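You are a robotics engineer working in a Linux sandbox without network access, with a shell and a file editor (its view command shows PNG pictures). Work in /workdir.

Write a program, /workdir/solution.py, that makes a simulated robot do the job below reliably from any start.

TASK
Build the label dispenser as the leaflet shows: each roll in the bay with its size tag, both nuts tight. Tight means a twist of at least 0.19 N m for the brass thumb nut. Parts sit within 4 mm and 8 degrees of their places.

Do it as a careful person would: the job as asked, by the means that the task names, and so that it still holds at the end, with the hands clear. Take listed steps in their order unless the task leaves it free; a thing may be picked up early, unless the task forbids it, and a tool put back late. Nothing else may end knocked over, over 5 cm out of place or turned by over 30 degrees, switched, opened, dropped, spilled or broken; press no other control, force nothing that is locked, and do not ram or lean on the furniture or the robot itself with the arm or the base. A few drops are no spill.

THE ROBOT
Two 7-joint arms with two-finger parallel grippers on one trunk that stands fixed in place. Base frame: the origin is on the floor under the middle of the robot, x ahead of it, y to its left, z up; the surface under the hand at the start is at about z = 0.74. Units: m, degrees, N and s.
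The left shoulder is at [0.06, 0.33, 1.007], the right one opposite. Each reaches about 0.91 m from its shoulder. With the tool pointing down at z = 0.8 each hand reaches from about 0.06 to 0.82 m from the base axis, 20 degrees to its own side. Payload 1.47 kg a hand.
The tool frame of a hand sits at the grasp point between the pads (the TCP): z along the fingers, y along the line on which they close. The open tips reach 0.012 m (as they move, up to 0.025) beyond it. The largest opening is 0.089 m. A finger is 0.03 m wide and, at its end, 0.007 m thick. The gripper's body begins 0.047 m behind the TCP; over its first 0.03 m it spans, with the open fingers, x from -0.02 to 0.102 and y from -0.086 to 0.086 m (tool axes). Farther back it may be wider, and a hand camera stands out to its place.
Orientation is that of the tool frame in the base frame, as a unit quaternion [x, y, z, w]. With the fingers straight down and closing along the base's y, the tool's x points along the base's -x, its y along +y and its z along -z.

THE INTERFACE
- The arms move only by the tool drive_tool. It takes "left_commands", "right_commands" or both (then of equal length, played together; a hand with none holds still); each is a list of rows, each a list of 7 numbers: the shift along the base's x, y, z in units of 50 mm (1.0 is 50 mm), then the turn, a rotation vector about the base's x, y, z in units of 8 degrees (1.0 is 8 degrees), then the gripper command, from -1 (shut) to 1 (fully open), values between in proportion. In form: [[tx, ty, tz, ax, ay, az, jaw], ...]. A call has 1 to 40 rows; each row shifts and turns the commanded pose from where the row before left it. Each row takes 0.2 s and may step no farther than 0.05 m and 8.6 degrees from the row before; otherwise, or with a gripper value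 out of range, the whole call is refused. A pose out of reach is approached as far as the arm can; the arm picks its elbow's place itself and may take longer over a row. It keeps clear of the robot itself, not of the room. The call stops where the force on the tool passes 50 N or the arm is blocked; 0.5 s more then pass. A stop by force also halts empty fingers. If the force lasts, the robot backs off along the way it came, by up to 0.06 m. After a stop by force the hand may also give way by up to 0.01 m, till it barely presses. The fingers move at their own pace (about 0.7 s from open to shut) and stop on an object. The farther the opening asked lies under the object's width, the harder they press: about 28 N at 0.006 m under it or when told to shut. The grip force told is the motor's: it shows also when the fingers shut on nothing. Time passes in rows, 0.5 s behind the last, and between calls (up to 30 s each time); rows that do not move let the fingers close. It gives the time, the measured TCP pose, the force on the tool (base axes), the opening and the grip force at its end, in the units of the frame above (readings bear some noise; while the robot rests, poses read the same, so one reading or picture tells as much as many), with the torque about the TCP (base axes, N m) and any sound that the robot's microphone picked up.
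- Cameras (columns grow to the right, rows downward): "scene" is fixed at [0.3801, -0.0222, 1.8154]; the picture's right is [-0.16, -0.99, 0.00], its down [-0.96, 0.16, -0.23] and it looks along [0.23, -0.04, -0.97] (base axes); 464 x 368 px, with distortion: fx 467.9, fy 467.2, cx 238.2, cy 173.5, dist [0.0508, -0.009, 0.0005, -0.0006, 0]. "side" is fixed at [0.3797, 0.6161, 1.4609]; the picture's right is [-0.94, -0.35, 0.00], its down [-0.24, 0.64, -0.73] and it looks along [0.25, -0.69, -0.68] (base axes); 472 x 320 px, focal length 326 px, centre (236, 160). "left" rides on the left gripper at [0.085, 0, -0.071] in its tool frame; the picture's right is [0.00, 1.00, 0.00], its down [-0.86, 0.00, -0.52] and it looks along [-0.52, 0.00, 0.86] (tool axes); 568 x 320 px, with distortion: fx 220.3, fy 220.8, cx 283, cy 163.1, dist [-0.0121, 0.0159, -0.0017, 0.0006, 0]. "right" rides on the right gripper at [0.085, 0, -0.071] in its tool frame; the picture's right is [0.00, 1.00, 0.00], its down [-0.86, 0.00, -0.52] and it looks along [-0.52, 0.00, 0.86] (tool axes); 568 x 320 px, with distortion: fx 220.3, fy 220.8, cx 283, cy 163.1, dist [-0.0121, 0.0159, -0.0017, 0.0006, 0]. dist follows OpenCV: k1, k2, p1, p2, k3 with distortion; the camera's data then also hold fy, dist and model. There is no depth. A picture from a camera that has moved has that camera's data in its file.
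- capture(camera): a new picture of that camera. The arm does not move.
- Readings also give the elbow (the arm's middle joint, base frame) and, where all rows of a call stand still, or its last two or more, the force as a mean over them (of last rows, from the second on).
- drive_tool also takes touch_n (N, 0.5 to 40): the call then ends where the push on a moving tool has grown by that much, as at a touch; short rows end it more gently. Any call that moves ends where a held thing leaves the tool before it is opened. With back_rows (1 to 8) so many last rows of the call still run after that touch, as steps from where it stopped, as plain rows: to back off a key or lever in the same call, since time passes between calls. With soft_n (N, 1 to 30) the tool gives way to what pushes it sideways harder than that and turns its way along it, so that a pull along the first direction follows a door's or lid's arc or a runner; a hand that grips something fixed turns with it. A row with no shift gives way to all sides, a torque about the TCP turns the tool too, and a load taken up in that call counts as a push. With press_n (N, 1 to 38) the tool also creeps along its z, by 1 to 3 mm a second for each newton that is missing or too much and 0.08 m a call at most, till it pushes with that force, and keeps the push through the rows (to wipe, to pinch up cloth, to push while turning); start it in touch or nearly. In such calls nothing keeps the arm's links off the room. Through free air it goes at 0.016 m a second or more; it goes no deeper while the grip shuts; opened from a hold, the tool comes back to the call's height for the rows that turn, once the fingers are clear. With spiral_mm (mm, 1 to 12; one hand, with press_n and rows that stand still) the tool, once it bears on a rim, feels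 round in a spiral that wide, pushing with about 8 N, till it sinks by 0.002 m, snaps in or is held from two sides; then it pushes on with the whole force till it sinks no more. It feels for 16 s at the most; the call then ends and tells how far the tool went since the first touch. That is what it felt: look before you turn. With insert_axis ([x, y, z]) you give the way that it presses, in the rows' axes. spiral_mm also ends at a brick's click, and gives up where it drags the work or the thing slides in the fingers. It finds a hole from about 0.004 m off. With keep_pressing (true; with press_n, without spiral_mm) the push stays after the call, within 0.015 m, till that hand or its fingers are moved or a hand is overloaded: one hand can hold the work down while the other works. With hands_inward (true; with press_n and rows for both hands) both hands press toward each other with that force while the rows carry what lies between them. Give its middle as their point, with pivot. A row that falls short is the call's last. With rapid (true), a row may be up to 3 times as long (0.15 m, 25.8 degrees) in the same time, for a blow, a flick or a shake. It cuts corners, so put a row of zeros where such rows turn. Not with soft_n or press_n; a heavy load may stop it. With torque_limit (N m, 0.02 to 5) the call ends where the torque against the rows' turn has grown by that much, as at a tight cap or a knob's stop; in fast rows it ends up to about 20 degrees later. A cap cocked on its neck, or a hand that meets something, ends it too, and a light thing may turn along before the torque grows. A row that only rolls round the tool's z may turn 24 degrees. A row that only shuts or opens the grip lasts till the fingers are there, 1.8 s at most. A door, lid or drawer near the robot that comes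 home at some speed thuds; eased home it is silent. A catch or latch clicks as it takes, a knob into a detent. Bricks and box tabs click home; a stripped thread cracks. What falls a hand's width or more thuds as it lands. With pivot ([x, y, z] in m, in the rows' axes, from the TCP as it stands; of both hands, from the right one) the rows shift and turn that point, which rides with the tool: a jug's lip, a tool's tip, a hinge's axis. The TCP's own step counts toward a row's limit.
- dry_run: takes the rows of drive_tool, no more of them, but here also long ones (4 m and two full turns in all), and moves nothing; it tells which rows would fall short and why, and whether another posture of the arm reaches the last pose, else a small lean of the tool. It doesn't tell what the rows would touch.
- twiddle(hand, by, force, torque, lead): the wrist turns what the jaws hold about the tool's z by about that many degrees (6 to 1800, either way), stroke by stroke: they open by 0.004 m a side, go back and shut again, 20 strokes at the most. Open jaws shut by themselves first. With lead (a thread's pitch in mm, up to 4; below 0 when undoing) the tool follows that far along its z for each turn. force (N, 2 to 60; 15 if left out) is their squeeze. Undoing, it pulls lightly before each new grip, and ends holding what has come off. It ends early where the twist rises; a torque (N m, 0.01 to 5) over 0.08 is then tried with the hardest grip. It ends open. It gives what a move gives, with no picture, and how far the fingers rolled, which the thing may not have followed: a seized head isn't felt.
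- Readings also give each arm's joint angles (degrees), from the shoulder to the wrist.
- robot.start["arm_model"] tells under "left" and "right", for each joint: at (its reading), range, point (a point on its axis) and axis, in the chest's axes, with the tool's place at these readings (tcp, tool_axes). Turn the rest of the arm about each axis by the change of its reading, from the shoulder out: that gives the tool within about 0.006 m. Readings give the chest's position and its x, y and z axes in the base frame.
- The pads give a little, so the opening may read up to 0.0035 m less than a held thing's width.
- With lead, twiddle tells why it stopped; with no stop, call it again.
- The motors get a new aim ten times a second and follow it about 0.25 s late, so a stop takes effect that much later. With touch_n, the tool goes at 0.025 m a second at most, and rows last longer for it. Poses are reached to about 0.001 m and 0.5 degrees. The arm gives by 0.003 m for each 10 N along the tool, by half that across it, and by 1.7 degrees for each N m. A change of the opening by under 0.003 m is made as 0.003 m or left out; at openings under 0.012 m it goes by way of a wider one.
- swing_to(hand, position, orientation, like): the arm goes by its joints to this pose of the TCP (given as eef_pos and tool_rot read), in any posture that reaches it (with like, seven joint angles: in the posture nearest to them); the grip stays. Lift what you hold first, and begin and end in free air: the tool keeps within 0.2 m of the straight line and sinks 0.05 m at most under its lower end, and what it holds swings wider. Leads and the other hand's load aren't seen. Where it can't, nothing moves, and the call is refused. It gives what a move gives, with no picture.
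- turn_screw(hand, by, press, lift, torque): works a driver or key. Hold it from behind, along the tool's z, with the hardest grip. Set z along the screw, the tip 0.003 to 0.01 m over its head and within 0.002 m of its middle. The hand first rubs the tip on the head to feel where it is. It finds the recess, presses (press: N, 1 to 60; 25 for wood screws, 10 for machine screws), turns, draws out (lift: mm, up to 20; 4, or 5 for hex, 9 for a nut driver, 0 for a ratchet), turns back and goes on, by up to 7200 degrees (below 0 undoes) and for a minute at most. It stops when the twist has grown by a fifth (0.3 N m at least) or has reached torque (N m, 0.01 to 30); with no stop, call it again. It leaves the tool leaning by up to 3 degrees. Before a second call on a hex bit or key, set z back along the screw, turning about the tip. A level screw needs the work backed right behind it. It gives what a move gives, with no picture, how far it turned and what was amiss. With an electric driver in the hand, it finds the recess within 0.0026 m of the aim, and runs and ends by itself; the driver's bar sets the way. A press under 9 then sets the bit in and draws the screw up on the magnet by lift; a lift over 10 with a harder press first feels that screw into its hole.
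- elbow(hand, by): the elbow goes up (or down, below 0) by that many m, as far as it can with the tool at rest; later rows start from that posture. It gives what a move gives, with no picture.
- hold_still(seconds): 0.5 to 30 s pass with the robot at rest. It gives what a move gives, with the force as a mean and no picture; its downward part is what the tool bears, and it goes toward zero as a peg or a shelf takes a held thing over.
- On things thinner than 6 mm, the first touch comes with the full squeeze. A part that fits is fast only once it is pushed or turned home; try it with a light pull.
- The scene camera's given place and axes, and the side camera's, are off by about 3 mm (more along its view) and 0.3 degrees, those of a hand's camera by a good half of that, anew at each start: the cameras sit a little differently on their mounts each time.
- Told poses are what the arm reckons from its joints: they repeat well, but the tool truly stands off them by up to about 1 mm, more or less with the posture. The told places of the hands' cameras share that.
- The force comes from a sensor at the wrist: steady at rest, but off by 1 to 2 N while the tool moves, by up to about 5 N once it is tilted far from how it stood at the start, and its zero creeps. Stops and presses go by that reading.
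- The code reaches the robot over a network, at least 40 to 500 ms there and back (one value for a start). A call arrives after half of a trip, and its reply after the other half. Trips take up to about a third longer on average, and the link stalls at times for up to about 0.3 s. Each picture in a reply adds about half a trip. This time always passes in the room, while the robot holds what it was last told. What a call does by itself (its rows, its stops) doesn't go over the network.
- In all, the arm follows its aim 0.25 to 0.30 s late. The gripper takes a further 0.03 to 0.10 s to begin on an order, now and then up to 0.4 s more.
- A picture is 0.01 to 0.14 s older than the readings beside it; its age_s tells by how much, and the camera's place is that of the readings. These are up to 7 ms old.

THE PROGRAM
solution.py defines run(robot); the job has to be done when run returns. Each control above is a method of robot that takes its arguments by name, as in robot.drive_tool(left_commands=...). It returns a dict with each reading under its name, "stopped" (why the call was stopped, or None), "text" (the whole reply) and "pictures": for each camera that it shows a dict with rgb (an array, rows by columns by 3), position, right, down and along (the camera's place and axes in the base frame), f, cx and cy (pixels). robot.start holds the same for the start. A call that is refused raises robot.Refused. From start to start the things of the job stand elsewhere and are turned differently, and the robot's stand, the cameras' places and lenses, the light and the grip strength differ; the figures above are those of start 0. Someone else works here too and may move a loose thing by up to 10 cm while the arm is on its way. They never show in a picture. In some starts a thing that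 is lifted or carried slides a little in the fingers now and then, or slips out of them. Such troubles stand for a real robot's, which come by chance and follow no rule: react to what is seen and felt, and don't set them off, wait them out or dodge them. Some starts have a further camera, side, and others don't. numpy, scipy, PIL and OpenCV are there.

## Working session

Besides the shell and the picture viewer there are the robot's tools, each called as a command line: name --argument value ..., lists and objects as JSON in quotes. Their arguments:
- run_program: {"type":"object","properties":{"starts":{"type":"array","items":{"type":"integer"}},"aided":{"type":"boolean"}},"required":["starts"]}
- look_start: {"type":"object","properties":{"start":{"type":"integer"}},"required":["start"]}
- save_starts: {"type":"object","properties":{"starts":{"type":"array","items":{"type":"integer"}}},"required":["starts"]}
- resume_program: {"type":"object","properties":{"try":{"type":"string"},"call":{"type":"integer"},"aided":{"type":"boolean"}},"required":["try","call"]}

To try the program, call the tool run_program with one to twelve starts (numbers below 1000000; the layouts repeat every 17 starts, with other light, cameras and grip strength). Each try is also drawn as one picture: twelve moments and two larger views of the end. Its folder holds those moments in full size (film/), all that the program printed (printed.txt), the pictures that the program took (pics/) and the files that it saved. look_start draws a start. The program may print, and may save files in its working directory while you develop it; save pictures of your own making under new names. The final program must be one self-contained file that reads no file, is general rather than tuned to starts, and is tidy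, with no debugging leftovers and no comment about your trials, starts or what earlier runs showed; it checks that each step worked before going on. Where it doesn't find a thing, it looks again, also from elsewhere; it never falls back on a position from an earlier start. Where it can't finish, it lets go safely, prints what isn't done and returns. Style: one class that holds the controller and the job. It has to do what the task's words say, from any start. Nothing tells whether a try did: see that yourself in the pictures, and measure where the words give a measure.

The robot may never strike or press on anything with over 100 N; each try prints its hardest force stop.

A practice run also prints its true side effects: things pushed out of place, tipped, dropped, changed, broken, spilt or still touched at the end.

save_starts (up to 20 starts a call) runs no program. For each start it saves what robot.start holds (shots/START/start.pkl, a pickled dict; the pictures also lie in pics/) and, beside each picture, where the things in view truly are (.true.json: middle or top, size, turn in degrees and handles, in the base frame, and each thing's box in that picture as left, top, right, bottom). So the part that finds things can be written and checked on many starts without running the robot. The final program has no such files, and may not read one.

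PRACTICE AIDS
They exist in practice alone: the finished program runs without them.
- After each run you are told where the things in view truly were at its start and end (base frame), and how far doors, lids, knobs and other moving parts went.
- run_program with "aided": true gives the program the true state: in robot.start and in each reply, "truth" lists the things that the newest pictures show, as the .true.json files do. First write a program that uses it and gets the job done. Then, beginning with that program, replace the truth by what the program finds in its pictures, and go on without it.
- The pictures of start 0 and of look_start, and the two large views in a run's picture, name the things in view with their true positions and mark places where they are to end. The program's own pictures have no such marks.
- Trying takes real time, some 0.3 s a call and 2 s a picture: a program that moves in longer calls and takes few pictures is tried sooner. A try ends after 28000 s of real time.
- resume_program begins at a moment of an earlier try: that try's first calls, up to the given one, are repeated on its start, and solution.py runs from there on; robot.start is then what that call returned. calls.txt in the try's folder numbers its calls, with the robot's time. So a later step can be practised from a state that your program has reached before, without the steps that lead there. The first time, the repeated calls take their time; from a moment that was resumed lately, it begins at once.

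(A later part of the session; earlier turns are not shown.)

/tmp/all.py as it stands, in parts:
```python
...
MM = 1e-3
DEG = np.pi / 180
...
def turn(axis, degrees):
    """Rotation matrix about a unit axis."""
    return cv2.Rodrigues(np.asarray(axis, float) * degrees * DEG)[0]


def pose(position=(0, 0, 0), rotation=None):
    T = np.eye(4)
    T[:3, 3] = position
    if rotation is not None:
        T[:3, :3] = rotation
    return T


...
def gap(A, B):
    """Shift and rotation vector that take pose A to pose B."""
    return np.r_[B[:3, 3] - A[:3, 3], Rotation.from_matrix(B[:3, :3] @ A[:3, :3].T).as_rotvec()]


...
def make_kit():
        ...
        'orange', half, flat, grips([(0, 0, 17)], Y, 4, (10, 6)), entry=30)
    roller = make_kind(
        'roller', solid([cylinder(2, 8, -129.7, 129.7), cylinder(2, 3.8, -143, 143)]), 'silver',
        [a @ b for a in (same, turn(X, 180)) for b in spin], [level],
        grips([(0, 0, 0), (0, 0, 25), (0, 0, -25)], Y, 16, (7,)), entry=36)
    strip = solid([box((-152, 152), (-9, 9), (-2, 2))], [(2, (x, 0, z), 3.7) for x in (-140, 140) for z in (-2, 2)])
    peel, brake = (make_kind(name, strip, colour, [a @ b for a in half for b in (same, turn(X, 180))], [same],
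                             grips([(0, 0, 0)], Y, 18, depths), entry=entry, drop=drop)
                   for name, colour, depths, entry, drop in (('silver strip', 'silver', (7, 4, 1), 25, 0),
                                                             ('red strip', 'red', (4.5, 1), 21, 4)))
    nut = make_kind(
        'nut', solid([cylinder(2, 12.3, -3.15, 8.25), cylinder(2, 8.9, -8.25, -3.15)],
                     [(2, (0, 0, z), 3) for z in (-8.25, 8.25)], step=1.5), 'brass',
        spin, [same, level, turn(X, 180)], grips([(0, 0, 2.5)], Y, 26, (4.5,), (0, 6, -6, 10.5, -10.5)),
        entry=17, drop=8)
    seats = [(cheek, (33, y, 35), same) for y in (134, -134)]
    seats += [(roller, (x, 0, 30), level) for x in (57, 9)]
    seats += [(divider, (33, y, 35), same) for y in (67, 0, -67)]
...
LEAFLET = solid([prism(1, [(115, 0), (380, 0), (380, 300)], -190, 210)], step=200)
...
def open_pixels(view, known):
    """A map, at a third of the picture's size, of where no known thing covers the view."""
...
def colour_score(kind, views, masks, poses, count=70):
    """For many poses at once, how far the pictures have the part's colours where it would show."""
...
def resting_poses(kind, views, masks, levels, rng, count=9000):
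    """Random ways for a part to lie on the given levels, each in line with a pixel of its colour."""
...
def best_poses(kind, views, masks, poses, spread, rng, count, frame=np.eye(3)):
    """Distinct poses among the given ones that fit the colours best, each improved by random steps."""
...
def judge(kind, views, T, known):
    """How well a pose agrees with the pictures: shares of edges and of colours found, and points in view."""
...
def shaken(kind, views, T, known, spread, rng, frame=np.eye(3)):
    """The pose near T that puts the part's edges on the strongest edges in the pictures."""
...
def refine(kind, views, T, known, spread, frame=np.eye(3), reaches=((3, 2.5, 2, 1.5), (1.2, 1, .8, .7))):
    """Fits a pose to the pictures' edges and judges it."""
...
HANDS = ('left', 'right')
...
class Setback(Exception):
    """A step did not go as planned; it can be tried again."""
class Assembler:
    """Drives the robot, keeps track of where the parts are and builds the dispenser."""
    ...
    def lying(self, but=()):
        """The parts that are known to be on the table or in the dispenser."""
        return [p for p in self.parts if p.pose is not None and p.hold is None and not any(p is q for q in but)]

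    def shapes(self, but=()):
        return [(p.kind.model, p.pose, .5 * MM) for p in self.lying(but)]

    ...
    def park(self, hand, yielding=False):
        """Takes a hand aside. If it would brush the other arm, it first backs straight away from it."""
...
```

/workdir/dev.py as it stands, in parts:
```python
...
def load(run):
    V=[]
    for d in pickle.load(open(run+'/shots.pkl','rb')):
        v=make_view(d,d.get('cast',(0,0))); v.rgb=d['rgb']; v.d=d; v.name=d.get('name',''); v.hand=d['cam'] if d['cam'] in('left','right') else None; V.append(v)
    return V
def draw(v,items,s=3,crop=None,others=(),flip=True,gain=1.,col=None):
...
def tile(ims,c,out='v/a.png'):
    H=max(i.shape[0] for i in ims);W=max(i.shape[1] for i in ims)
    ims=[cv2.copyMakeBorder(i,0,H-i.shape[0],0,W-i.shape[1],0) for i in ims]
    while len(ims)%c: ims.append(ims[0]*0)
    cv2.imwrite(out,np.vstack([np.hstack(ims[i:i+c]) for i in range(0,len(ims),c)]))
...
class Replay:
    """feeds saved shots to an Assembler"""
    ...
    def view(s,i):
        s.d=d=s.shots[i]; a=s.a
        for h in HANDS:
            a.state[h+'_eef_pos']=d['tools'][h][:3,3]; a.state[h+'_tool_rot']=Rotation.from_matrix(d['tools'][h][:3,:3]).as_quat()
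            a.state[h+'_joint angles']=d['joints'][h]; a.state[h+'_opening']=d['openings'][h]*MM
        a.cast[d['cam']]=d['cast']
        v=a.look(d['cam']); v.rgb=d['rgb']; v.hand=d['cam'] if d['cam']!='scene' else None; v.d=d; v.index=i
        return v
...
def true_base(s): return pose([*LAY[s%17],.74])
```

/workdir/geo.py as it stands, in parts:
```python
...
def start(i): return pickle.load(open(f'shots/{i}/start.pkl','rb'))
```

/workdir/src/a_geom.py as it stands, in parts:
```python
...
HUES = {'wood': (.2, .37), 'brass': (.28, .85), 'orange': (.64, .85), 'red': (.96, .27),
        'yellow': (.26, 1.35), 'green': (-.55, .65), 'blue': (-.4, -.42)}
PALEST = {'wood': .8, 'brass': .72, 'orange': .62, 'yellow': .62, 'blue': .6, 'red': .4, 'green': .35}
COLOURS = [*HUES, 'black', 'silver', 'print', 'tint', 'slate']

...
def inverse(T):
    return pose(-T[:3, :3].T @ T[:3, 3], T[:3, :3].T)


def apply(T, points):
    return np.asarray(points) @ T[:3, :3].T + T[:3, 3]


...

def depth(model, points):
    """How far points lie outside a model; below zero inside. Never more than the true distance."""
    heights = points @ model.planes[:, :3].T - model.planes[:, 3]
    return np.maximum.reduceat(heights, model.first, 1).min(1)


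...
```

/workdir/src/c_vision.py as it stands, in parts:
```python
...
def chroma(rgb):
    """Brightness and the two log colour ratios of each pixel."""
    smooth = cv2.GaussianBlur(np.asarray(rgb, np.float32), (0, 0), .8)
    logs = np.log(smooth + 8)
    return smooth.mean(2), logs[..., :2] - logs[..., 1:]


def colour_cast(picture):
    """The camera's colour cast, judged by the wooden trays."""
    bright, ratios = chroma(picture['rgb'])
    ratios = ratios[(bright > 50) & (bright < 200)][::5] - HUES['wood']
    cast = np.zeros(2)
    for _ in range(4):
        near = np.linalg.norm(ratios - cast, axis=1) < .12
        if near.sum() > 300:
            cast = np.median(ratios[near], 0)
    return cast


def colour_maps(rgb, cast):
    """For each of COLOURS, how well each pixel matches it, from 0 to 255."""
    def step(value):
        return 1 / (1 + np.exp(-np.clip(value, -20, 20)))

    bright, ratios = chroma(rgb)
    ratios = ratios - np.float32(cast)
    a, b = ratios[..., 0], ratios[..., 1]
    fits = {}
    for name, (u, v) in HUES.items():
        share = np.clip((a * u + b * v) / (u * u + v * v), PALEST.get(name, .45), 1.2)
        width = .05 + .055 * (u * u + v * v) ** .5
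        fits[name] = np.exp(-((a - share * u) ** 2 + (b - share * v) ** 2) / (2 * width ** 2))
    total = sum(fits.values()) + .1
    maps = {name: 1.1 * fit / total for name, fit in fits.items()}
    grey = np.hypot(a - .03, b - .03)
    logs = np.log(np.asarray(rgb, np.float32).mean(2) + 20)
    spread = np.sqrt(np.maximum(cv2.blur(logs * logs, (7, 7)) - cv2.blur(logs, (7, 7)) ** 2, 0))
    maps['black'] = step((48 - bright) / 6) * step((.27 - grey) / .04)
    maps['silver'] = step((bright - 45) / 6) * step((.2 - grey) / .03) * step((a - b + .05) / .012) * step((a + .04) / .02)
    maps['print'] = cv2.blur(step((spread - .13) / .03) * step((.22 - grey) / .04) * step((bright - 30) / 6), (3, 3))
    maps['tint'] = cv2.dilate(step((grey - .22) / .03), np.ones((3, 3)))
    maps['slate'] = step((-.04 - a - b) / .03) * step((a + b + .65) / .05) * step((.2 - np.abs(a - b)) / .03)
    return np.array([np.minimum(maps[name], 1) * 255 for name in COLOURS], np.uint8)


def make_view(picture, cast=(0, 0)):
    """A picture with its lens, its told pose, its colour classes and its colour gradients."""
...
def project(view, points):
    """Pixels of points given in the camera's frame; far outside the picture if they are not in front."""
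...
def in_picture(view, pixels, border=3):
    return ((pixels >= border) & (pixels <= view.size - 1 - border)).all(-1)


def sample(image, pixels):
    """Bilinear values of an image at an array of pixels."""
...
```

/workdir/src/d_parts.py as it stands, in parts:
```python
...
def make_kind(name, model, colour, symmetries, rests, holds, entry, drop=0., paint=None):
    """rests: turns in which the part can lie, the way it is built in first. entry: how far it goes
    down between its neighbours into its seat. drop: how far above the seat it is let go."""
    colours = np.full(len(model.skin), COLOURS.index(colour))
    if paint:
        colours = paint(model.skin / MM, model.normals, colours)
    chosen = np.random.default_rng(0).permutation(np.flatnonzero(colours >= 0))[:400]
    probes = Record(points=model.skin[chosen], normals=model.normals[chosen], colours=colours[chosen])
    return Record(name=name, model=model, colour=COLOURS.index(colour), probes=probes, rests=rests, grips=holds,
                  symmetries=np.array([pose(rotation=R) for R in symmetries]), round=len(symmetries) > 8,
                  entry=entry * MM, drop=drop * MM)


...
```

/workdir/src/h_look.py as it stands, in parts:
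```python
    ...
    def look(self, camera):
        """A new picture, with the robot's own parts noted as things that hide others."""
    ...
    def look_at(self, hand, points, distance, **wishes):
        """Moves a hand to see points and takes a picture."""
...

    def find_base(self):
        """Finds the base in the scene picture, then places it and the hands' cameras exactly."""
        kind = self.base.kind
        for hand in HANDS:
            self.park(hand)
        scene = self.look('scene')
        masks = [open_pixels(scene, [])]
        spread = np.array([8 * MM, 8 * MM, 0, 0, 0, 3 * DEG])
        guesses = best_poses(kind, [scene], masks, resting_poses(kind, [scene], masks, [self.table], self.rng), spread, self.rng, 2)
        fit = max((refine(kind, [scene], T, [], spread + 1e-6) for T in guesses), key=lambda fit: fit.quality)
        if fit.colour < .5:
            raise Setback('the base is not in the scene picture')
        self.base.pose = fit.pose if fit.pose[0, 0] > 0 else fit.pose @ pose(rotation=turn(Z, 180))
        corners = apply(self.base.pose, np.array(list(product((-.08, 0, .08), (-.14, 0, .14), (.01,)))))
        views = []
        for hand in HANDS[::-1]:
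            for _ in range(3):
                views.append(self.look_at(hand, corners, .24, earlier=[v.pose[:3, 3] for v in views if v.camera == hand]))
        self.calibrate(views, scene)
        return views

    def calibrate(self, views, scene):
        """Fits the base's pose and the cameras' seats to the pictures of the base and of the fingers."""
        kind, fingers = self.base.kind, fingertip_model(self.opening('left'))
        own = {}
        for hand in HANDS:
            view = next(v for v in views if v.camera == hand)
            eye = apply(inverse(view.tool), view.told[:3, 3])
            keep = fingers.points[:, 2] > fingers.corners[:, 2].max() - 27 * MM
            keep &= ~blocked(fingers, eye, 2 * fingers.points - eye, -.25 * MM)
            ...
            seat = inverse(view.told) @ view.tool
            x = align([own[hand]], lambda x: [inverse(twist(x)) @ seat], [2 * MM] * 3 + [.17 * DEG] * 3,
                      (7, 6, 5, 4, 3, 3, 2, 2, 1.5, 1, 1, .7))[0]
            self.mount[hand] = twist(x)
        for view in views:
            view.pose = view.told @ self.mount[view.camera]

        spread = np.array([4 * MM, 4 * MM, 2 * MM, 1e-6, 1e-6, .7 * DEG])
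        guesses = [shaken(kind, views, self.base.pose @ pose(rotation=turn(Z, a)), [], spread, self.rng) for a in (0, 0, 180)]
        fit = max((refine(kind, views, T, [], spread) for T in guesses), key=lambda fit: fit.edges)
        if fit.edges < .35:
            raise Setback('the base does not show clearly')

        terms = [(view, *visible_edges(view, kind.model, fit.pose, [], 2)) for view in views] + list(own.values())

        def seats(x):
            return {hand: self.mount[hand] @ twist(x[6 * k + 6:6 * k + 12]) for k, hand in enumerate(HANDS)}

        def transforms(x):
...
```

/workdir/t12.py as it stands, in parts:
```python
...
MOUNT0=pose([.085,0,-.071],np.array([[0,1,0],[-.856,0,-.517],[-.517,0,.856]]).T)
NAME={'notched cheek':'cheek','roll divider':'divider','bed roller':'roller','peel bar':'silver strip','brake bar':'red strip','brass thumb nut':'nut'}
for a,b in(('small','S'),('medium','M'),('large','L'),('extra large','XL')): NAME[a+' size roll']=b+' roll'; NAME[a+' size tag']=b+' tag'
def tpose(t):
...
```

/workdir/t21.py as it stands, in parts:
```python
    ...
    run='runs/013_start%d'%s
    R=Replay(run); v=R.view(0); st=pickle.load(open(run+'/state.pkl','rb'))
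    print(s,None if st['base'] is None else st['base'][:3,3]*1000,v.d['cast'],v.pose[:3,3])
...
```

```bash
cd /workdir && export OMP_NUM_THREADS=1 OPENBLAS_NUM_THREADS=1 && python - <<'E'
s=open('src/c_vision.py').read()
a=s.index('def colour_cast'); b=s.index('def colour_maps')
s=s[:a]+'''def colour_cast(picture):
    """The camera's colour cast: the one that makes both the trays' and the table's hues commonest."""
    bright, ratios = chroma(picture['rgb'])
    counts = np.histogram2d(*ratios[(bright > 50) & (bright < 235)].T, [np.arange(-.305, .8, .01)] * 2)[0]
    counts = cv2.GaussianBlur(counts, (0, 0), 2.5)
    casts = np.array(list(product(range(-12, 13), repeat=2)))
    score = -(casts ** 2).sum(1) / 60
    for hue in (HUES['wood'], TABLE_HUE):
        score += np.log(counts[tuple((casts + np.round(np.multiply(hue, 100)).astype(int) + 30).T)] + 1)
    return casts[score.argmax()] / 100


'''+s[b:]
s=s.replace("step((-.04 - a - b) / .03)","step((-.01 - a - b) / .025)")
open('src/c_vision.py','w').write(s)
s=open('src/a_geom.py').read()
s=s.replace("COLOURS = [","TABLE_HUE = (.02, .08)\nCOLOURS = [")
open('src/a_geom.py','w').write(s)
E
cat > t22.py <<'E'
from dev import *
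rng=np.random.default_rng(0)
def g(B,x0,x1,y0,y1,z,n=300): return apply(B,np.c_[rng.uniform(x0,x1,n),rng.uniform(y0,y1,n),np.full(n,z)])
E=[]
for s in range(34):
    st=pickle.load(open('shots/%d/start.pkl'%s,'rb')); B=true_base(s); line='%2d'%s
    for cam in ('scene','left','right'):
        p=st['pictures'][cam]; v=make_view(p); br,ra=chroma(p['rgb']); c=colour_cast(p); line+=' | %3d %3d:'%tuple(c*100)
        for P in (np.vstack([g(B,-.2,.1,.46,.55,0),g(B,.1,.11,-.15,.15,0)]),np.vstack([g(B,-.09,.08,.19,.38,.008),g(B,-.1,.1,-.33,-.17,.008)]),g(B,-.04,.06,-.12,.12,.008)):
            uv=project(v,apply(inverse(v.pose),P)); uv=uv[in_picture(v,uv)]
            line+='  %3d %3d'%tuple((np.median(sample(ra,uv),0)-c)*100) if len(uv)>50 else ' '*9
    print(line)
E
python t22.py
```

```text
 0 |   1   1:    1   7   20  35   -7  -5 |   1   0:    1   6   19  35  -14 -11 |   2   2:    1   6   21  36  -14 -11
 1 |   0  -4:    1   8   19  33  -10  -9 |  -1  -3:    0   6   20  36  -17 -13 |   5  -2:   -1   2   21  36  -13 -12
 2 |   3   4:    2   8   20  37   -6  -5 |   0   4:    2   8   20  37  -14 -11 |   2   3:    1   7   21  37  -13 -10
 3 |  -1  -3:    0   8   19  35   -7  -5 |  -4  -3:    1   8   18  31  -16 -11 |  -1  -1:   -1   4   20  35  -14 -11
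 4 |   1   0:    1   7   20  37   -9  -6 |  -2   3:    0   7   20  37  -16 -12 |   1   2:    0   7   21  38  -12  -9
 5 |   0   1:    1   9   19  36   -6  -3 |  -5   0:    0   7   19  36  -17 -12 |  -2   1:    0   6   19  36  -14 -10
 6 |  -4  -3:    1   8   19  34   -6  -5 |  -1   2:    1   7   20  37  -14 -10 |  -1   2:   -4   1   20  37  -13  -9
 7 |  -3  -2:    1   8   19  36   -8  -5 |  -3  -2:    0   6   18  36  -17 -12 |   0  -1:    0   6   20  36  -16 -11
 8 |   1  -1:    1   8   19  35   -9  -6 |   0   1:    1   7   20  35  -15 -11 |   1   1:   -3   1   20  35  -14 -11
 9 |   5   1:    1   9   19  36   -7  -5 |   1   0:    1   8   18  33  -15 -11 |   3   2:    0   6   20  36  -15 -11
10 |   3   1:    0   9   19  36   -5  -3 |   3   3:    1   7   20  36  -13 -10 |   3   3:    1   7   20  37  -13  -9
11 |   3   0:    1   9   20  36   -5  -4 |   5   4:    1   8   21  38  -13 -10 |   1   2:    0   4   20  36  -13 -11
12 |   2   1:    1   8   20  36   -5  -5 |   3   5:    1   8   20  39  -13 -10 |   4   6:    0   6   20  38  -12 -10
13 |  -1  -5:    0   6   13  18   -9  -8 |   0  -3:    0   7   19  34  -16 -13 |  -2  -5:    0   6   20  36  -13 -11
14 |   1  -2:    1   7   19  35   -5  -6 |  -3  -1:    0   7   19  36  -14 -11 |  -2  -1:    0   6   20  37  -13 -11
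15 |   1   0:    1   9   20  38  -11  -7 |  -3  -2:    0   7   19  35  -17 -13 |   1   0:    0   7   21  38   -9  -6
16 |   1   0:    0   8   20  35   -9  -7 |  -2   0:    0   8   20  36  -16 -11 |   4   3:    0   4   22  37  -14 -11
17 |  -1  -2:    0   8   18  35   -7  -5 |   2   1:    1   7   20  36  -15 -11 |   1  -2:   -4   0   20  35  -15 -12
18 |   0   1:    0   8   19  35   -7  -5 |   6   5:    1   8   21  37  -15 -11 |   1   1:    0   5   21  36  -15 -11
19 |   0  -2:    0   8   18  34   -8  -6 |   1   1:    1   8   19  35  -16 -11 |   1   2:    0   6   21  36  -15 -12
20 |   2   4:    1  10   18  37    1   5 |   2   5:    1   8   18  34  -15 -10 |   2   6:    0   6   20  37  -13  -9
21 |   2   1:    1   9   20  37  -10  -7 |   6   3:    2   8   22  38  -14 -11 |   3   0:    0   3   21  36  -15 -12
22 |   0   1:    1   8   19  35   -9  -6 |  -1   2:    1   8   21  37  -14 -10 |   3   4:    0   7   21  37  -13 -10
23 |   2   0:    1   8   19  35   -5  -4 |  -3  -1:    0   6   19  35  -16 -13 |   3   2:    0   3   20  36  -13 -12
24 |  -1  -4:    0   7   18  33  -11 -10 |   2  -2:    1   8   20  37  -16 -12 |   1  -5:   -4  -1   19  34  -15 -13
25 |   2   1:    1  10   20  37   -4  -2 |  -1   0:    0   8   19  35  -16 -12 |   1   1:    0   6   21  37  -14 -11
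26 |   1   1:    1   8   19  36   -9  -6 |  -1   0:    1   7   19  36  -16 -12 |   4   3:    0   5   21  36  -14 -11
27 |   0   3:    0  10   19  37   -7  -4 |   0  -2:    1   7   21  36  -16 -13 |   2  -1:    0   6   20  36  -12 -10
28 |   2   1:    0   8   20  36  -10  -7 |  -2   1:    0   7   19  35  -16 -11 |   0   1:    0   6   20  36  -14 -11
29 |  -4  -3:    0   3   19  36   -9  -6 |   2   2:    1   7   21  38  -15 -11 |  -5  -3:    0   4   19  37  -16 -13
30 |   0  -1:    1   8   20  35   -7  -5 |  -2   0:    0   7   19  35  -15 -11 |  -3   0:    0   6   20  37  -14 -10
31 |  -1   1:    1   8   19  35  -10  -7 |  -3   1:    0   6   20  37  -15 -11 |   1   0:   -1   3   19  37  -13 -10
32 |   0  -2:    0   7   17  33  -13  -9 |   0   0:    1   7   20  36  -16 -12 |   3   1:    0   6   20  37  -13 -11
33 |   1  -1:    0   8   18  34   -9  -6 |  -1   0:    1   7   20  35  -15 -12 |   2   1:    1   8   21  37  -11  -8
```

```bash
cd /workdir && export OMP_NUM_THREADS=1 OPENBLAS_NUM_THREADS=1 && python - <<'E'
s=open('src/c_vision.py').read()
s=s.replace("step((-.01 - a - b) / .025)","step((.01 - a - b) / .02)")
open('src/c_vision.py','w').write(s)
s=open('src/h_look.py').read()
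a=s.index('    def find_base'); b=s.index('    def calibrate')
s=s[:a]+'''    def rough_base(self, view):
        """The base's pose by one picture, if it shows there."""
        kind, masks = self.base.kind, [open_pixels(view, [])]
        spread = np.array([8 * MM, 8 * MM, 1e-6, 1e-6, 1e-6, 3 * DEG])
        guesses = resting_poses(kind, [view], masks, [self.table], self.rng)
        guesses = guesses[(np.abs(guesses[:, :2, 3] - [.6, 0]) < [.3, .5]).all(1)]
        fits = [refine(kind, [view], shaken(kind, [view], T, [], spread / 2, self.rng), [], spread)
                for T in best_poses(kind, [view], masks, guesses, spread, self.rng, 3)]
        fit = max(fits, key=lambda fit: fit.quality, default=None)
        if fit and fit.colour > .6 and fit.edges > .25:
            return fit.pose if fit.pose[0, 0] > 0 else fit.pose @ pose(rotation=turn(Z, 180))

    def find_base(self):
        """Finds the base, from the scene camera or else from a hand, and looks at it closely with both hands."""
        for hand in HANDS:
            self.park(hand)
        scene = self.look('scene')
        self.base.pose = self.rough_base(scene)
        for hand, y in product(HANDS, (0, .15, -.15)):
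            if self.base.pose is None:
                self.base.pose = self.rough_base(self.look_at(hand, np.array([[.55, y, self.table]]), .3))
        if self.base.pose is None:
            raise Setback('the base is nowhere to be seen')
        corners = apply(self.base.pose, np.array(list(product((-.08, 0, .08), (-.14, 0, .14), (.01,)))))
        views = []
        for hand in HANDS[::-1]:
            for _ in range(3):
                views.append(self.look_at(hand, corners, .24, earlier=[v.pose[:3, 3] for v in views if v.camera == hand]))
        self.calibrate(views, scene)
        return views

'''+s[b:]
open('src/h_look.py','w').write(s)
E
cat > t23.py <<'E'
from dev import *
class Fake:
    def __init__(s,n): s.start=pickle.load(open('shots/%d/start.pkl'%n,'rb'))
    def capture(s,camera): return s.start
for n in range(34):
    a=Assembler(Fake(n)); line='%2d'%n
    for cam in ('scene','left'):
        v=a.look(cam); t=time.time(); T=a.rough_base(v)
        if T is None: line+=' | None'; continue
        f=judge(a.base.kind,[v],T,[]); e=gap(true_base(n),T)
        line+=' | %5.1f %5.1f %5.1f  e%.2f c%.2f %.1fs'%(*e[:2]*1000,e[5]/DEG,f.edges,f.colour,time.time()-t)
    print(line)
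E
python t23.py
```

```text
 0 |   8.6 -14.6  -0.0  e0.48 c0.93 0.2s |  -2.7   0.1  -0.2  e0.73 c0.96 0.4s
 1 |  -3.5   2.8  -0.0  e0.75 c0.98 0.3s |  -0.1   1.8  -0.1  e0.70 c0.95 0.3s
 2 |  -0.8  18.0   0.1  e0.48 c0.93 0.4s |  -0.2   1.6  -0.1  e0.73 c0.94 0.4s
 3 |   0.2 -10.7   1.4  e0.50 c0.94 0.3s |  -9.7   9.4  -4.5  e0.33 c0.87 0.4s
 4 |   3.8   0.9  -0.2  e0.71 c0.95 0.2s |  -1.8   4.7   0.2  e0.66 c0.94 0.4s
 5 |   1.9  -2.6   0.1  e0.73 c0.94 0.3s |  -2.1  14.4  -0.0  e0.40 c0.91 0.3s
 6 |  -1.0  -9.0   0.1  e0.75 c0.97 0.4s |  -0.2  15.8  -0.2  e0.45 c0.91 0.3s
 7 |  -0.1   0.1  -0.2  e0.75 c0.97 0.3s |  -8.5  16.8  -1.4  e0.32 c0.87 0.4s
 8 |   3.6  17.5  -0.0  e0.49 c0.93 0.3s |  -2.5   1.0   0.4  e0.73 c0.95 0.4s
 9 |  -2.7 -15.8   0.1  e0.48 c0.94 0.3s |   0.8   0.6   0.1  e0.66 c0.95 0.4s
10 |   1.7   8.9  -0.1  e0.72 c0.93 0.3s |  -3.4  13.9  -0.2  e0.43 c0.91 0.3s
11 |  -6.4  -1.6  -0.2  e0.77 c0.96 0.4s |   0.7  15.1  -0.9  e0.39 c0.90 0.3s
12 |  -2.2  15.9   0.0  e0.46 c0.91 0.3s |  -2.8  14.1  -0.2  e0.43 c0.89 0.4s
13 | -13.1  -0.6  -7.7  e0.31 c0.80 0.3s |  -3.9   3.9  -0.1  e0.72 c0.95 0.2s
14 |   0.3 -16.2   0.1  e0.38 c0.94 0.4s |   0.2  14.6   0.0  e0.42 c0.91 0.4s
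15 |   1.3  19.8   0.0  e0.45 c0.92 0.2s |   0.2  -1.0  -0.1  e0.74 c0.96 0.3s
16 |   1.9  -2.5   0.1  e0.70 c0.98 0.3s |  -2.2  -1.0  -0.0  e0.71 c0.95 0.3s
17 | -11.7  -3.1  -0.4  e0.76 c0.97 0.2s |  -1.6  -1.5   0.0  e0.74 c0.95 0.3s
18 |   4.7  12.6   0.1  e0.41 c0.93 0.2s |  -3.7   1.0   0.1  e0.72 c0.94 0.3s
19 |  -1.2   5.0  -0.0  e0.77 c0.97 0.3s |  -0.2  21.9   0.2  e0.30 c0.86 0.3s
20 | None |  -1.0   0.4   0.2  e0.69 c0.94 0.4s
21 |  -0.3   4.6  -0.4  e0.74 c0.96 0.4s |  -0.9  -0.5  -0.5  e0.73 c0.95 0.3s
22 |   2.3   3.7   0.2  e0.74 c0.97 0.3s |  -1.5  -1.3   0.1  e0.69 c0.96 0.3s
23 |  -3.7  -0.8  -0.1  e0.73 c0.96 0.3s |  -3.6  -3.4  -0.2  e0.72 c0.95 0.4s
24 |   1.2  20.7   0.1  e0.46 c0.93 0.3s |  -2.3   0.3  -0.1  e0.67 c0.95 0.3s
25 |   1.1   5.4   0.0  e0.73 c0.91 0.4s |  -2.9   1.2  -0.1  e0.68 c0.95 0.4s
26 |   0.4   9.8   0.1  e0.69 c0.93 0.4s |  -0.6  13.1  -0.6  e0.41 c0.90 0.4s
27 |   2.0   7.8   0.3  e0.74 c0.92 0.4s |   1.4  15.7  -0.0  e0.45 c0.91 0.2s
28 |  11.5  -1.0   0.2  e0.72 c0.97 0.3s |  -0.1   0.5   0.6  e0.65 c0.94 0.3s
29 |  16.6 -15.6  -0.1  e0.35 c0.87 0.4s |  -3.9  14.1  -0.8  e0.41 c0.90 0.4s
30 |   6.1   8.5  -0.2  e0.49 c0.92 0.3s |  -1.5   0.2  -0.0  e0.74 c0.95 0.2s
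31 |   4.0  -5.6   0.0  e0.75 c0.97 0.4s |   3.6  15.0  -0.5  e0.44 c0.91 0.3s
32 |  -1.1  -0.5   0.3  e0.76 c0.96 0.3s |  -1.7  13.8  -0.1  e0.40 c0.91 0.3s
33 |  -3.3  -0.9   0.0  e0.73 c0.96 0.3s |  -2.4   2.5   0.1  e0.71 c0.95 0.2s
```

```bash
cd /workdir && export OMP_NUM_THREADS=1 OPENBLAS_NUM_THREADS=1 && python - <<'E'
s=open('src/d_parts.py').read()
s=s.replace('''    chosen = np.random.default_rng(0).permutation(np.flatnonzero(colours >= 0))[:400]
''','''    chosen = np.flatnonzero(colours >= 0)
    chosen = chosen[spread_out(np.c_[model.skin, model.normals * model.radius * .15][chosen], 300)]
''')
open('src/d_parts.py','w').write(s)
s=open('src/a_geom.py').read()
s=s.replace('''def depth(model''','''def spread_out(points, count):
    """Indices of up to count points, each as far as can be from those before it."""
    chosen, distance = [], np.linalg.norm(points - points.mean(0), axis=1) + 1
    for _ in range(min(count, len(points))):
        chosen.append(distance.argmax())
        distance = np.minimum(distance, np.linalg.norm(points - points[chosen[-1]], axis=1))
    return chosen


def depth(model''')
open('src/a_geom.py','w').write(s)
E
python t23.py
```

```text
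 0 |   8.6 -14.6  -0.0  e0.48 c0.89 0.3s |  -2.4   0.1   0.1  e0.74 c0.92 0.4s
 1 |  -3.6   3.1   0.1  e0.75 c0.94 0.3s |  -0.0   1.8  -0.1  e0.70 c0.93 0.4s
 2 |  -0.8   3.9   0.1  e0.75 c0.94 0.3s |  -1.2   1.3  -0.2  e0.75 c0.88 0.4s
 3 |  -2.2   4.1   0.0  e0.75 c0.94 0.3s |  -0.5 -15.4  -0.1  e0.32 c0.90 0.4s
 4 |   3.8 -16.4  -0.2  e0.41 c0.84 0.3s |  -0.1   4.2   0.4  e0.62 c0.88 0.4s
 5 |   4.4 -17.4   1.2  e0.50 c0.83 0.3s |  -2.8  -1.1   0.0  e0.71 c0.88 0.3s
 6 |  -0.9   5.6   0.1  e0.45 c0.88 0.3s |  -0.5   0.8  -0.1  e0.77 c0.89 0.2s
 7 |  -0.1   0.1  -0.2  e0.75 c0.95 0.4s |   0.2   1.4   0.7  e0.53 c0.89 0.3s
 8 |   3.4   3.1   0.0  e0.73 c0.94 0.4s |  -1.4   1.3   0.5  e0.71 c0.89 0.3s
 9 |  -2.8 -15.9  -0.1  e0.48 c0.88 0.2s |  -4.2  -6.9  -2.1  e0.38 c0.87 0.4s
10 |   2.4   8.5  -0.4  e0.72 c0.88 0.2s |  -3.3  -0.6  -0.3  e0.68 c0.90 0.3s
11 |  -6.4  -1.6  -0.2  e0.77 c0.92 0.2s |  -1.4   0.2  -0.2  e0.75 c0.88 0.3s
12 |  -2.2   3.2   0.0  e0.76 c0.92 0.3s |   1.9   7.4   4.6  e0.43 c0.83 0.3s
13 |   3.0 -32.0  -0.0  e0.30 c0.89 0.4s |  -4.0   3.3  -0.1  e0.74 c0.89 0.3s
14 |   0.4 -22.7   0.1  e0.25 c0.89 0.3s |   6.7 -18.5   0.8  e0.30 c0.82 0.3s
15 |   1.3  19.8   0.0  e0.45 c0.83 0.4s |   0.2  -8.6   0.2  e0.48 c0.93 0.3s
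16 |   1.9  -2.5   0.1  e0.70 c0.94 0.3s |  -2.2  -1.0  -0.0  e0.71 c0.91 0.4s
17 | -11.7  -3.1  -0.4  e0.76 c0.95 0.2s |  -4.4  12.8  -0.0  e0.45 c0.84 0.4s
18 |   4.7  -1.4   0.1  e0.73 c0.95 0.3s |  -3.6   1.0   0.1  e0.72 c0.84 0.3s
19 |  -1.1  -8.6   0.1  e0.53 c0.89 0.3s |  -2.8  -3.9   1.6  e0.59 c0.89 0.4s
20 | None |  -1.0   0.5   0.2  e0.69 c0.91 0.4s
21 |  -0.3   4.6  -0.4  e0.74 c0.92 0.3s |  -2.3  13.7  -0.3  e0.45 c0.84 0.3s
22 |   2.3   3.8   0.2  e0.74 c0.93 0.3s |  -1.5 -16.5   0.3  e0.36 c0.86 0.3s
23 |  -3.7  -0.7  -0.1  e0.73 c0.94 0.3s |  -3.3 -19.7  -0.0  e0.37 c0.86 0.2s
24 |   1.0   6.6   0.1  e0.74 c0.95 0.3s |  -2.6   0.3  -0.1  e0.68 c0.90 0.3s
25 |   1.1   5.4   0.0  e0.73 c0.86 0.3s |  -3.1   2.2  -0.1  e0.66 c0.84 0.2s
26 |   3.0  -5.9   0.8  e0.44 c0.81 0.4s |  -4.7  -1.7  -0.4  e0.63 c0.87 0.4s
27 |   4.6   8.1  -0.9  e0.61 c0.84 0.2s |   1.2   1.1   0.1  e0.75 c0.92 0.5s
28 |  11.1  -1.0   0.1  e0.72 c0.92 0.4s |  -2.1  14.1   0.2  e0.39 c0.85 0.4s
29 |  12.2  -1.2   0.4  e0.67 c0.85 0.4s |  -0.7  -1.3  -0.4  e0.68 c0.91 0.3s
30 |   6.1   8.5  -0.2  e0.49 c0.88 0.3s |  -1.7  -0.1  -0.1  e0.74 c0.91 0.5s
31 |   4.1 -18.3  -0.0  e0.49 c0.89 0.3s |   3.7   0.4   0.2  e0.73 c0.93 0.5s
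32 |  -0.8  -0.4   0.2  e0.75 c0.93 0.4s |  -1.7  -2.3  -0.1  e0.73 c0.94 0.2s
33 |  -3.3 -14.5   0.3  e0.49 c0.88 0.3s |  -4.6  10.0   1.0  e0.47 c0.86 0.3s
```

```bash
cd /workdir && export OMP_NUM_THREADS=1 OPENBLAS_NUM_THREADS=1 && cat > t24.py <<'E'
from dev import *
from t23f import Fake
for n in (0,4,5,9,13,14,15,31):
    a=Assembler(Fake(n)); kind=a.base.kind
    for cam in ('scene','left'):
        v=a.look(cam); masks=[open_pixels(v,[])]
        spread = np.array([8 * MM, 8 * MM, 1e-6, 1e-6, 1e-6, 3 * DEG])
        G=resting_poses(kind,[v],masks,[.74],a.rng); G=G[(np.abs(G[:, :2, 3] - [.6, 0]) < [.3, .5]).all(1)]
        Ts=best_poses(kind,[v],masks,G,spread,a.rng,3)
        print(n,cam,[ (np.round(gap(true_base(n),T)[:2]*1000).tolist(),round(gap(true_base(n),T)[5]/DEG),round(colour_score(kind,[v],masks,T[None],150)[0],1)) for T in Ts], round(colour_score(kind,[v],masks,true_base(n)[None],150)[0],1))
E
cat > t23f.py <<'E'
import pickle
class Fake:
    def __init__(s,n): s.start=pickle.load(open('shots/%d/start.pkl'%n,'rb'))
    def capture(s,camera): return s.start
E
python t24.py
```

```text
0 scene [([11.0, -3.0], -180, np.float64(41.6)), ([9.0, -5.0], -176, np.float64(36.2))] 30.6
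0 left [([-0.0, -2.0], -179, np.float64(30.8)), ([0.0, 22.0], 2, np.float64(25.9)), ([-6.0, 7.0], -11, np.float64(23.0))] 29.1
4 scene [([6.0, 0.0], 180, np.float64(41.7)), ([5.0, -28.0], 180, np.float64(29.4))] 31.6
4 left [([-1.0, 5.0], 180, np.float64(32.2)), ([19.0, 4.0], -172, np.float64(26.3)), ([15.0, 29.0], 8, np.float64(25.0))] 28.6
5 scene [([-11.0, -4.0], -176, np.float64(23.9)), ([-9.0, -17.0], -176, np.float64(21.9))] 23.9
5 left [([-0.0, -3.0], -179, np.float64(40.3)), ([-1.0, -9.0], -180, np.float64(36.3)), ([-7.0, -2.0], -3, np.float64(33.9))] 33.9
9 scene [([-3.0, -3.0], -179, np.float64(39.3))] 33.4
9 left [([2.0, -3.0], 0, np.float64(32.6)), ([2.0, -36.0], 0, np.float64(26.1)), ([-23.0, -29.0], -20, np.float64(24.5))] 28.1
13 scene [([6.0, -13.0], -179, np.float64(34.1)), ([5.0, -21.0], 178, np.float64(31.9)), ([10.0, -26.0], -175, np.float64(29.9))] 26.6
13 left [([-2.0, 2.0], -180, np.float64(40.6)), ([-3.0, -7.0], 180, np.float64(35.3))] 33.7
14 scene [([1.0, -4.0], -179, np.float64(38.9)), ([-3.0, -11.0], -175, np.float64(29.9))] 36.4
14 left [([2.0, -4.0], -179, np.float64(41.0)), ([1.0, 40.0], 179, np.float64(34.3)), ([-7.0, 5.0], -8, np.float64(32.0))] 36.8
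15 scene [([5.0, 7.0], 179, np.float64(38.1)), ([4.0, 8.0], 177, np.float64(36.3)), ([3.0, -22.0], -180, np.float64(28.0))] 28.6
15 left [([2.0, -2.0], -179, np.float64(39.3)), ([-4.0, 0.0], -4, np.float64(34.5)), ([-15.0, 6.0], -13, np.float64(26.5))] 34.8
31 scene [([5.0, -8.0], -179, np.float64(39.8))] 33.9
31 left [([6.0, -2.0], -180, np.float64(40.6))] 33.6
```

```bash
cd /workdir && export OMP_NUM_THREADS=1 OPENBLAS_NUM_THREADS=1 && python - <<'E'
s=open('src/h_look.py').read()
a=s.index('        fits = [refine(kind, [view], shaken'); b=s.index('    def find_base')
s=s[:a]+'''        guesses = [T @ pose(rotation=turn(Z, a)) for T in best_poses(kind, [view], masks, guesses, spread, self.rng, 2)
                   for a in (0, 180)]
        fits = [refine(kind, [view], shaken(kind, [view], T, [], spread * .7, self.rng), [], spread) for T in guesses]
        fit = max(fits, key=lambda fit: fit.quality, default=None)
        if fit and fit.colour > .6 and fit.edges > .55:
            return fit.pose

'''+s[b:]
s=s.replace('''        guesses = [shaken(kind, views, self.base.pose @ pose(rotation=turn(Z, a)), [], spread, self.rng) for a in (0, 0, 180)]
''','''        guesses = [shaken(kind, views, self.base.pose, [], spread * k, self.rng) for k in (1, 1.5, 2, 2)]
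''').replace("if fit.edges < .35:","if fit.edges < .45:")
open('src/h_look.py','w').write(s)
E
python t23.py
```

```text
 0 |   8.7  -0.7   0.1  e0.79 c0.95 0.4s |  -2.4   0.1   0.1  e0.74 c0.92 0.4s
 1 |  -3.6   3.1   0.1  e0.75 c0.94 0.4s |  -0.4   1.8   0.0  e0.71 c0.91 0.3s
 2 |  -0.8   3.9   0.1  e0.75 c0.94 0.3s |  -1.3   1.4  -0.1  e0.75 c0.87 0.4s
 3 |  -2.2   4.1   0.0  e0.75 c0.94 0.3s |  -1.0   1.5  -0.2  e0.63 c0.86 0.4s
 4 |   3.6   1.7  -0.2  e0.72 c0.89 0.3s |  -2.0   4.5   0.2  e0.66 c0.87 0.3s
 5 |   1.9  -2.6   0.1  e0.73 c0.89 0.4s |  -2.2  -1.4  -0.1  e0.72 c0.89 0.4s
 6 |  -1.0  -9.0   0.1  e0.75 c0.95 0.3s |  -0.6   0.6  -0.0  e0.77 c0.90 0.3s
 7 |  -0.1   0.1  -0.2  e0.75 c0.95 0.4s |  -1.2   3.4   0.3  e0.61 c0.87 0.3s
 8 |   3.5   3.1   0.0  e0.72 c0.94 0.4s |  -2.7   1.1   0.4  e0.73 c0.90 0.4s
 9 |  -2.8  -1.5  -0.3  e0.75 c0.93 0.5s |   0.7   0.5   0.1  e0.67 c0.87 0.3s
10 |   1.7   8.9  -0.1  e0.72 c0.88 0.3s |  -3.3  -0.6  -0.3  e0.68 c0.90 0.3s
11 |  -6.4  -1.6  -0.2  e0.77 c0.92 0.3s |  -1.5  -0.0  -0.1  e0.75 c0.88 0.5s
12 |  -2.2   3.2   0.0  e0.76 c0.92 0.4s |   0.6  -0.8   0.1  e0.76 c0.89 0.5s
13 |   2.9 -10.7  -0.2  e0.74 c0.89 0.5s |  -3.9   3.3   0.0  e0.74 c0.89 0.3s
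14 |   0.3  -2.5  -0.0  e0.71 c0.95 0.4s |   0.3  -1.6  -0.3  e0.72 c0.93 0.3s
15 |   1.0   6.8  -0.1  e0.75 c0.88 0.5s |   0.3  -1.0  -0.1  e0.74 c0.92 0.3s
16 |   1.9  -2.8   0.1  e0.70 c0.95 0.4s |  -2.2  -1.0  -0.0  e0.71 c0.91 0.5s
17 | -11.6  -3.3  -0.4  e0.76 c0.95 0.3s |  -1.5  -1.5  -0.0  e0.74 c0.90 0.5s
18 |   4.7  -1.4   0.1  e0.73 c0.95 0.3s |  -3.9   1.1   0.2  e0.72 c0.84 0.5s
19 |  -1.2   4.9   0.0  e0.77 c0.95 0.5s |  -0.2  -2.4   0.2  e0.73 c0.90 0.5s
20 | None | None
21 |  -0.3   4.6  -0.4  e0.74 c0.92 0.5s |  -0.9  -0.6  -0.2  e0.74 c0.87 0.3s
22 |   2.3   3.8   0.2  e0.74 c0.93 0.3s |  -1.5  -1.3   0.1  e0.69 c0.93 0.3s
23 |  -3.7  -0.7  -0.1  e0.73 c0.94 0.3s |  -3.6  -3.4  -0.2  e0.72 c0.93 0.3s
24 |   1.0   6.6   0.1  e0.74 c0.95 0.5s |  -2.8   0.2  -0.1  e0.68 c0.90 0.5s
25 |   1.1   5.3   0.0  e0.73 c0.86 0.5s |  -2.8   1.1  -0.1  e0.68 c0.86 0.3s
26 |   0.3   9.8   0.1  e0.68 c0.86 0.4s |  -1.1  -2.0  -0.2  e0.74 c0.89 0.5s
27 |   2.0   7.9   0.3  e0.74 c0.89 0.4s |   1.2   1.1   0.1  e0.75 c0.91 0.3s
28 |  11.2  -1.0   0.1  e0.72 c0.92 0.5s |  -0.4   0.1   0.1  e0.68 c0.87 0.3s
29 |   9.9  -0.7  -0.0  e0.71 c0.88 0.5s |  -1.0  -1.3  -0.3  e0.68 c0.91 0.5s
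30 |   6.1  -5.1  -0.1  e0.76 c0.93 0.3s |  -1.7  -0.1  -0.1  e0.74 c0.91 0.3s
31 |   4.0  -5.6   0.0  e0.75 c0.93 0.3s |   3.7   0.1  -0.0  e0.75 c0.92 0.6s
32 |  -1.0  -0.6   0.2  e0.76 c0.93 0.4s |  -1.8  -2.3  -0.1  e0.73 c0.94 0.3s
33 |  -3.4  -1.1   0.0  e0.73 c0.93 0.3s |  -3.8   2.1  -0.1  e0.75 c0.90 0.5s
```

```bash
cd /workdir && export OMP_NUM_THREADS=1 OPENBLAS_NUM_THREADS=1 && cat >> src/h_look.py <<'E'

    def fixed_shapes(self):
        return [(self.base.kind.model, self.base.pose, .2 * MM), (LEAFLET, self.base.pose, 0)]

    def search(self, part, views, count=5):
        """The best fit of a part anywhere on the table, leaving out what other parts account for."""
        kind, others = part.kind, self.shapes([part])
        masks = [open_pixels(view, others + self.fixed_shapes()[1:]) for view in views]
        guesses = resting_poses(kind, views, masks, self.table + np.array([0, 8, 8, 16]) * MM, self.rng)
        guesses = guesses[(np.abs(apply(inverse(self.base.pose), guesses[:, :3, 3]) - [-.05, 0, 0]) < [.3, .7, 1]).all(1)]
        swing = min(25 * DEG, 8 * MM / kind.model.radius)
        spread = np.array([6 * MM, 6 * MM, 2 * MM, swing / 3, swing / 3, swing])
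        fits = [self.fit(part, views, T, spread * [.3, .3, .7, .3, .3, .3])
                for T in best_poses(kind, views, masks, guesses, spread, self.rng, count)]
        return max(fits, key=lambda fit: fit.quality * min(fit.seen, 1), default=None)

    def fit(self, part, views, T, spread):
        """Fits a part to the pictures, from a pose that is known within spread."""
        known = self.shapes([part]) + self.fixed_shapes()
        return refine(part.kind, views, shaken(part.kind, views, T, known, spread, self.rng), known, 2 * spread)
E
cat >> dev.py <<'E'
import json
NAME={'notched cheek':'cheek','roll divider':'divider','bed roller':'roller','peel bar':'silver strip','brake bar':'red strip','brass thumb nut':'nut'}
for _a,_b in(('small','S'),('medium','M'),('large','L'),('extra large','XL')): NAME[_a+' size roll']=_b+' roll'; NAME[_a+' size tag']=_b+' tag'
def truth(s):
    out=[]
    for f in glob.glob('shots/%d/pics/*.true.json'%(s%17))+glob.glob('shots/%d/pics/*.true.json'%(s%17+17)):
        d=json.load(open(f)); d=d if isinstance(d,list) else d.get('things',d)
        for t in d:
            if t['name'] in NAME and not any(o['name']==t['name'] and np.linalg.norm(np.subtract(o['centre'],t['centre']))<.005 for o in out): out.append(t)
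    return out
def survey_views(run):
    R=Replay(run); st=pickle.load(open(run+'/state.pkl','rb')); a=R.a
    a.mount.update(st['mount']); a.base.pose=st['base']; a.table=st['base'][2,3]
    return a,[R.view(i) for i in range(len(R.shots))]
E
head -c 600 shots/4/pics/*scene.true.json
cat > t25.py <<'E'
from dev import *
for run in sys.argv[1:]:
    s=int(run.split('start')[-1]); a,V=survey_views(run); TR=truth(s)
    views=[v for v in V if v.hand]
    print(run,len(views))
    for part in sorted(a.parts,key=lambda p:-p.kind.model.radius*(3 if 'roll' in p.kind.name.split() else 1)):
        t=time.time(); f=a.search(part,views)
        if f is None: print(part.kind.name,None); continue
        part.pose=f.pose
        c=[np.array(x['centre']) for x in TR if NAME[x['name']]==part.kind.name]
        e=min((f.pose[:3,3]-x for x in c),key=np.linalg.norm)*1000 if c else None
        print('%-13s e%.2f c%.2f seen %.1f v%d %.1fs'%(part.kind.name,f.edges,f.colour,f.seen,f.views,time.time()-t),(f.pose[:3,3]-a.base.pose[:3,3])*1000,f.pose[:3,2],e)
    tile([draw(v,[(p.kind.model,p.pose) for p in a.lying()],s=1.15,others=a.shapes()[:0]) for v in views[6:]],3,'v/s%d.png'%s)
E
python t25.py runs/013_start15
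```

```text
{"time_s": 0.0, "things": [{"name": "dispenser base", "centre": [0.6, 0.0, 0.762], "size": [0.31, 0.19, 0.045], "yaw": -90.0, "tilt": 0, "foot_top_z": [0.74, 0.785], "box": [199, 102, 338, 222]}, {"name": "notched cheek", "centre": [0.463, -0.203, 0.775], "size": [0.004, 0.11, 0.054], "yaw": -90.0, "tilt": 0, "foot_top_z": [0.748, 0.802], "box": [291, 225, 321, 267]}, {"name": "notched cheek", "centre": [0.463, -0.248, 0.775], "size": [0.004, 0.11, 0.054], "yaw": -90.0, "tilt": 0, "foot_top_z": [0.748, 0.802], "box": [307, 237, 338, 278]}, {"name": "roll divider", "centre": [0.613, -0.202, 0.7runs/013_start15 16
silver strip  e0.37 c0.71 seen 4.9 v10 3.0s [-348.77   73.24    0.18] [ 0.13 -0.    0.99] None
red strip     e0.72 c0.93 seen 6.0 v13 4.0s [-139.78   -0.05   18.19] [0.01 0.   1.  ] None
M roll        e0.71 c0.71 seen 5.0 v8 3.1s [ 74.92 240.25  45.95] [-0.01 -1.    0.02] [ 0.31  0.25 -0.2 ]
roller        e0.46 c0.76 seen 30.1 v13 3.0s [-190.08   -3.66   18.74] [0. 1. 0.] [-149.7   341.35   -5.41]
roller        e0.37 c0.83 seen 19.5 v10 2.9s [-342.29  112.17    8.15] [-0.01 -1.   -0.  ] [-301.91  457.17  -15.99]
L roll        e0.72 c0.88 seen 2.8 v5 2.0s [-190.35  432.68   42.13] [ 0.17 -0.96  0.22] [ 0.03 -0.32 -0.02]
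XL roll       e0.79 c0.79 seen 2.9 v6 2.0s [ 74.52 349.55  42.79] [-0.   -1.   -0.02] [-0.1  -0.45  0.64]
S roll        e0.73 c0.43 seen 3.1 v5 1.5s [-27.16 372.1   39.96] [0.22 0.98 0.01] [ 0.22  0.1  -0.19]
cheek         e0.29 c0.85 seen 6.1 v11 3.7s [-309.01 -135.43   -7.  ] [ 0.95 -0.04 -0.32] [-193.63   64.57  -42.14]
cheek         e0.25 c0.83 seen 6.2 v10 3.4s [-305.35   85.86   -5.8 ] [ 0.94 -0.02 -0.33] [-189.97  285.86  -40.95]
divider       e0.72 c0.91 seen 6.2 v10 2.4s [  35.37 -199.92   35.64] [-0. -0.  1.] [0.75 0.08 0.49]
divider       e0.72 c0.93 seen 3.9 v9 3.1s [  35.37 -245.2    35.4 ] [-0.  0.  1.] [ 0.75 -0.2   0.25]
divider       e0.77 c0.91 seen 2.9 v7 2.3s [  35.29 -289.55   35.63] [ 0.   -0.04  1.  ] [0.67 0.45 0.49]
S tag         e0.74 c0.55 seen 4.5 v6 1.7s [-117.63  263.75   23.94] [ 0.14 -0.    0.99] [-2.25  0.75 -0.2 ]
M tag         e0.33 c0.77 seen 3.6 v10 2.9s [-13.75   7.9    8.76] [ 0.21 -0.43  0.88] [ 101.63 -383.1   -15.39]
L tag         e0.66 c0.61 seen 5.6 v9 2.2s [-117.75  199.6    24.54] [0.15 0.04 0.99] [-2.37  0.6   0.39]
XL tag        e0.53 c0.66 seen 2.4 v4 1.9s [ 148.97 -456.55   19.41] [0.07 0.04 1.  ] [ 264.35 -783.55   -4.74]
nut           e0.00 c0.00 seen 0.0 v0 1.6s [ 85.82 334.8   10.72] [-0.36  0.14 -0.92] None
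nut           e0.60 c0.47 seen 3.9 v7 2.0s [-223.15  337.05   10.61] [-0.24  0.06  0.97] None
```

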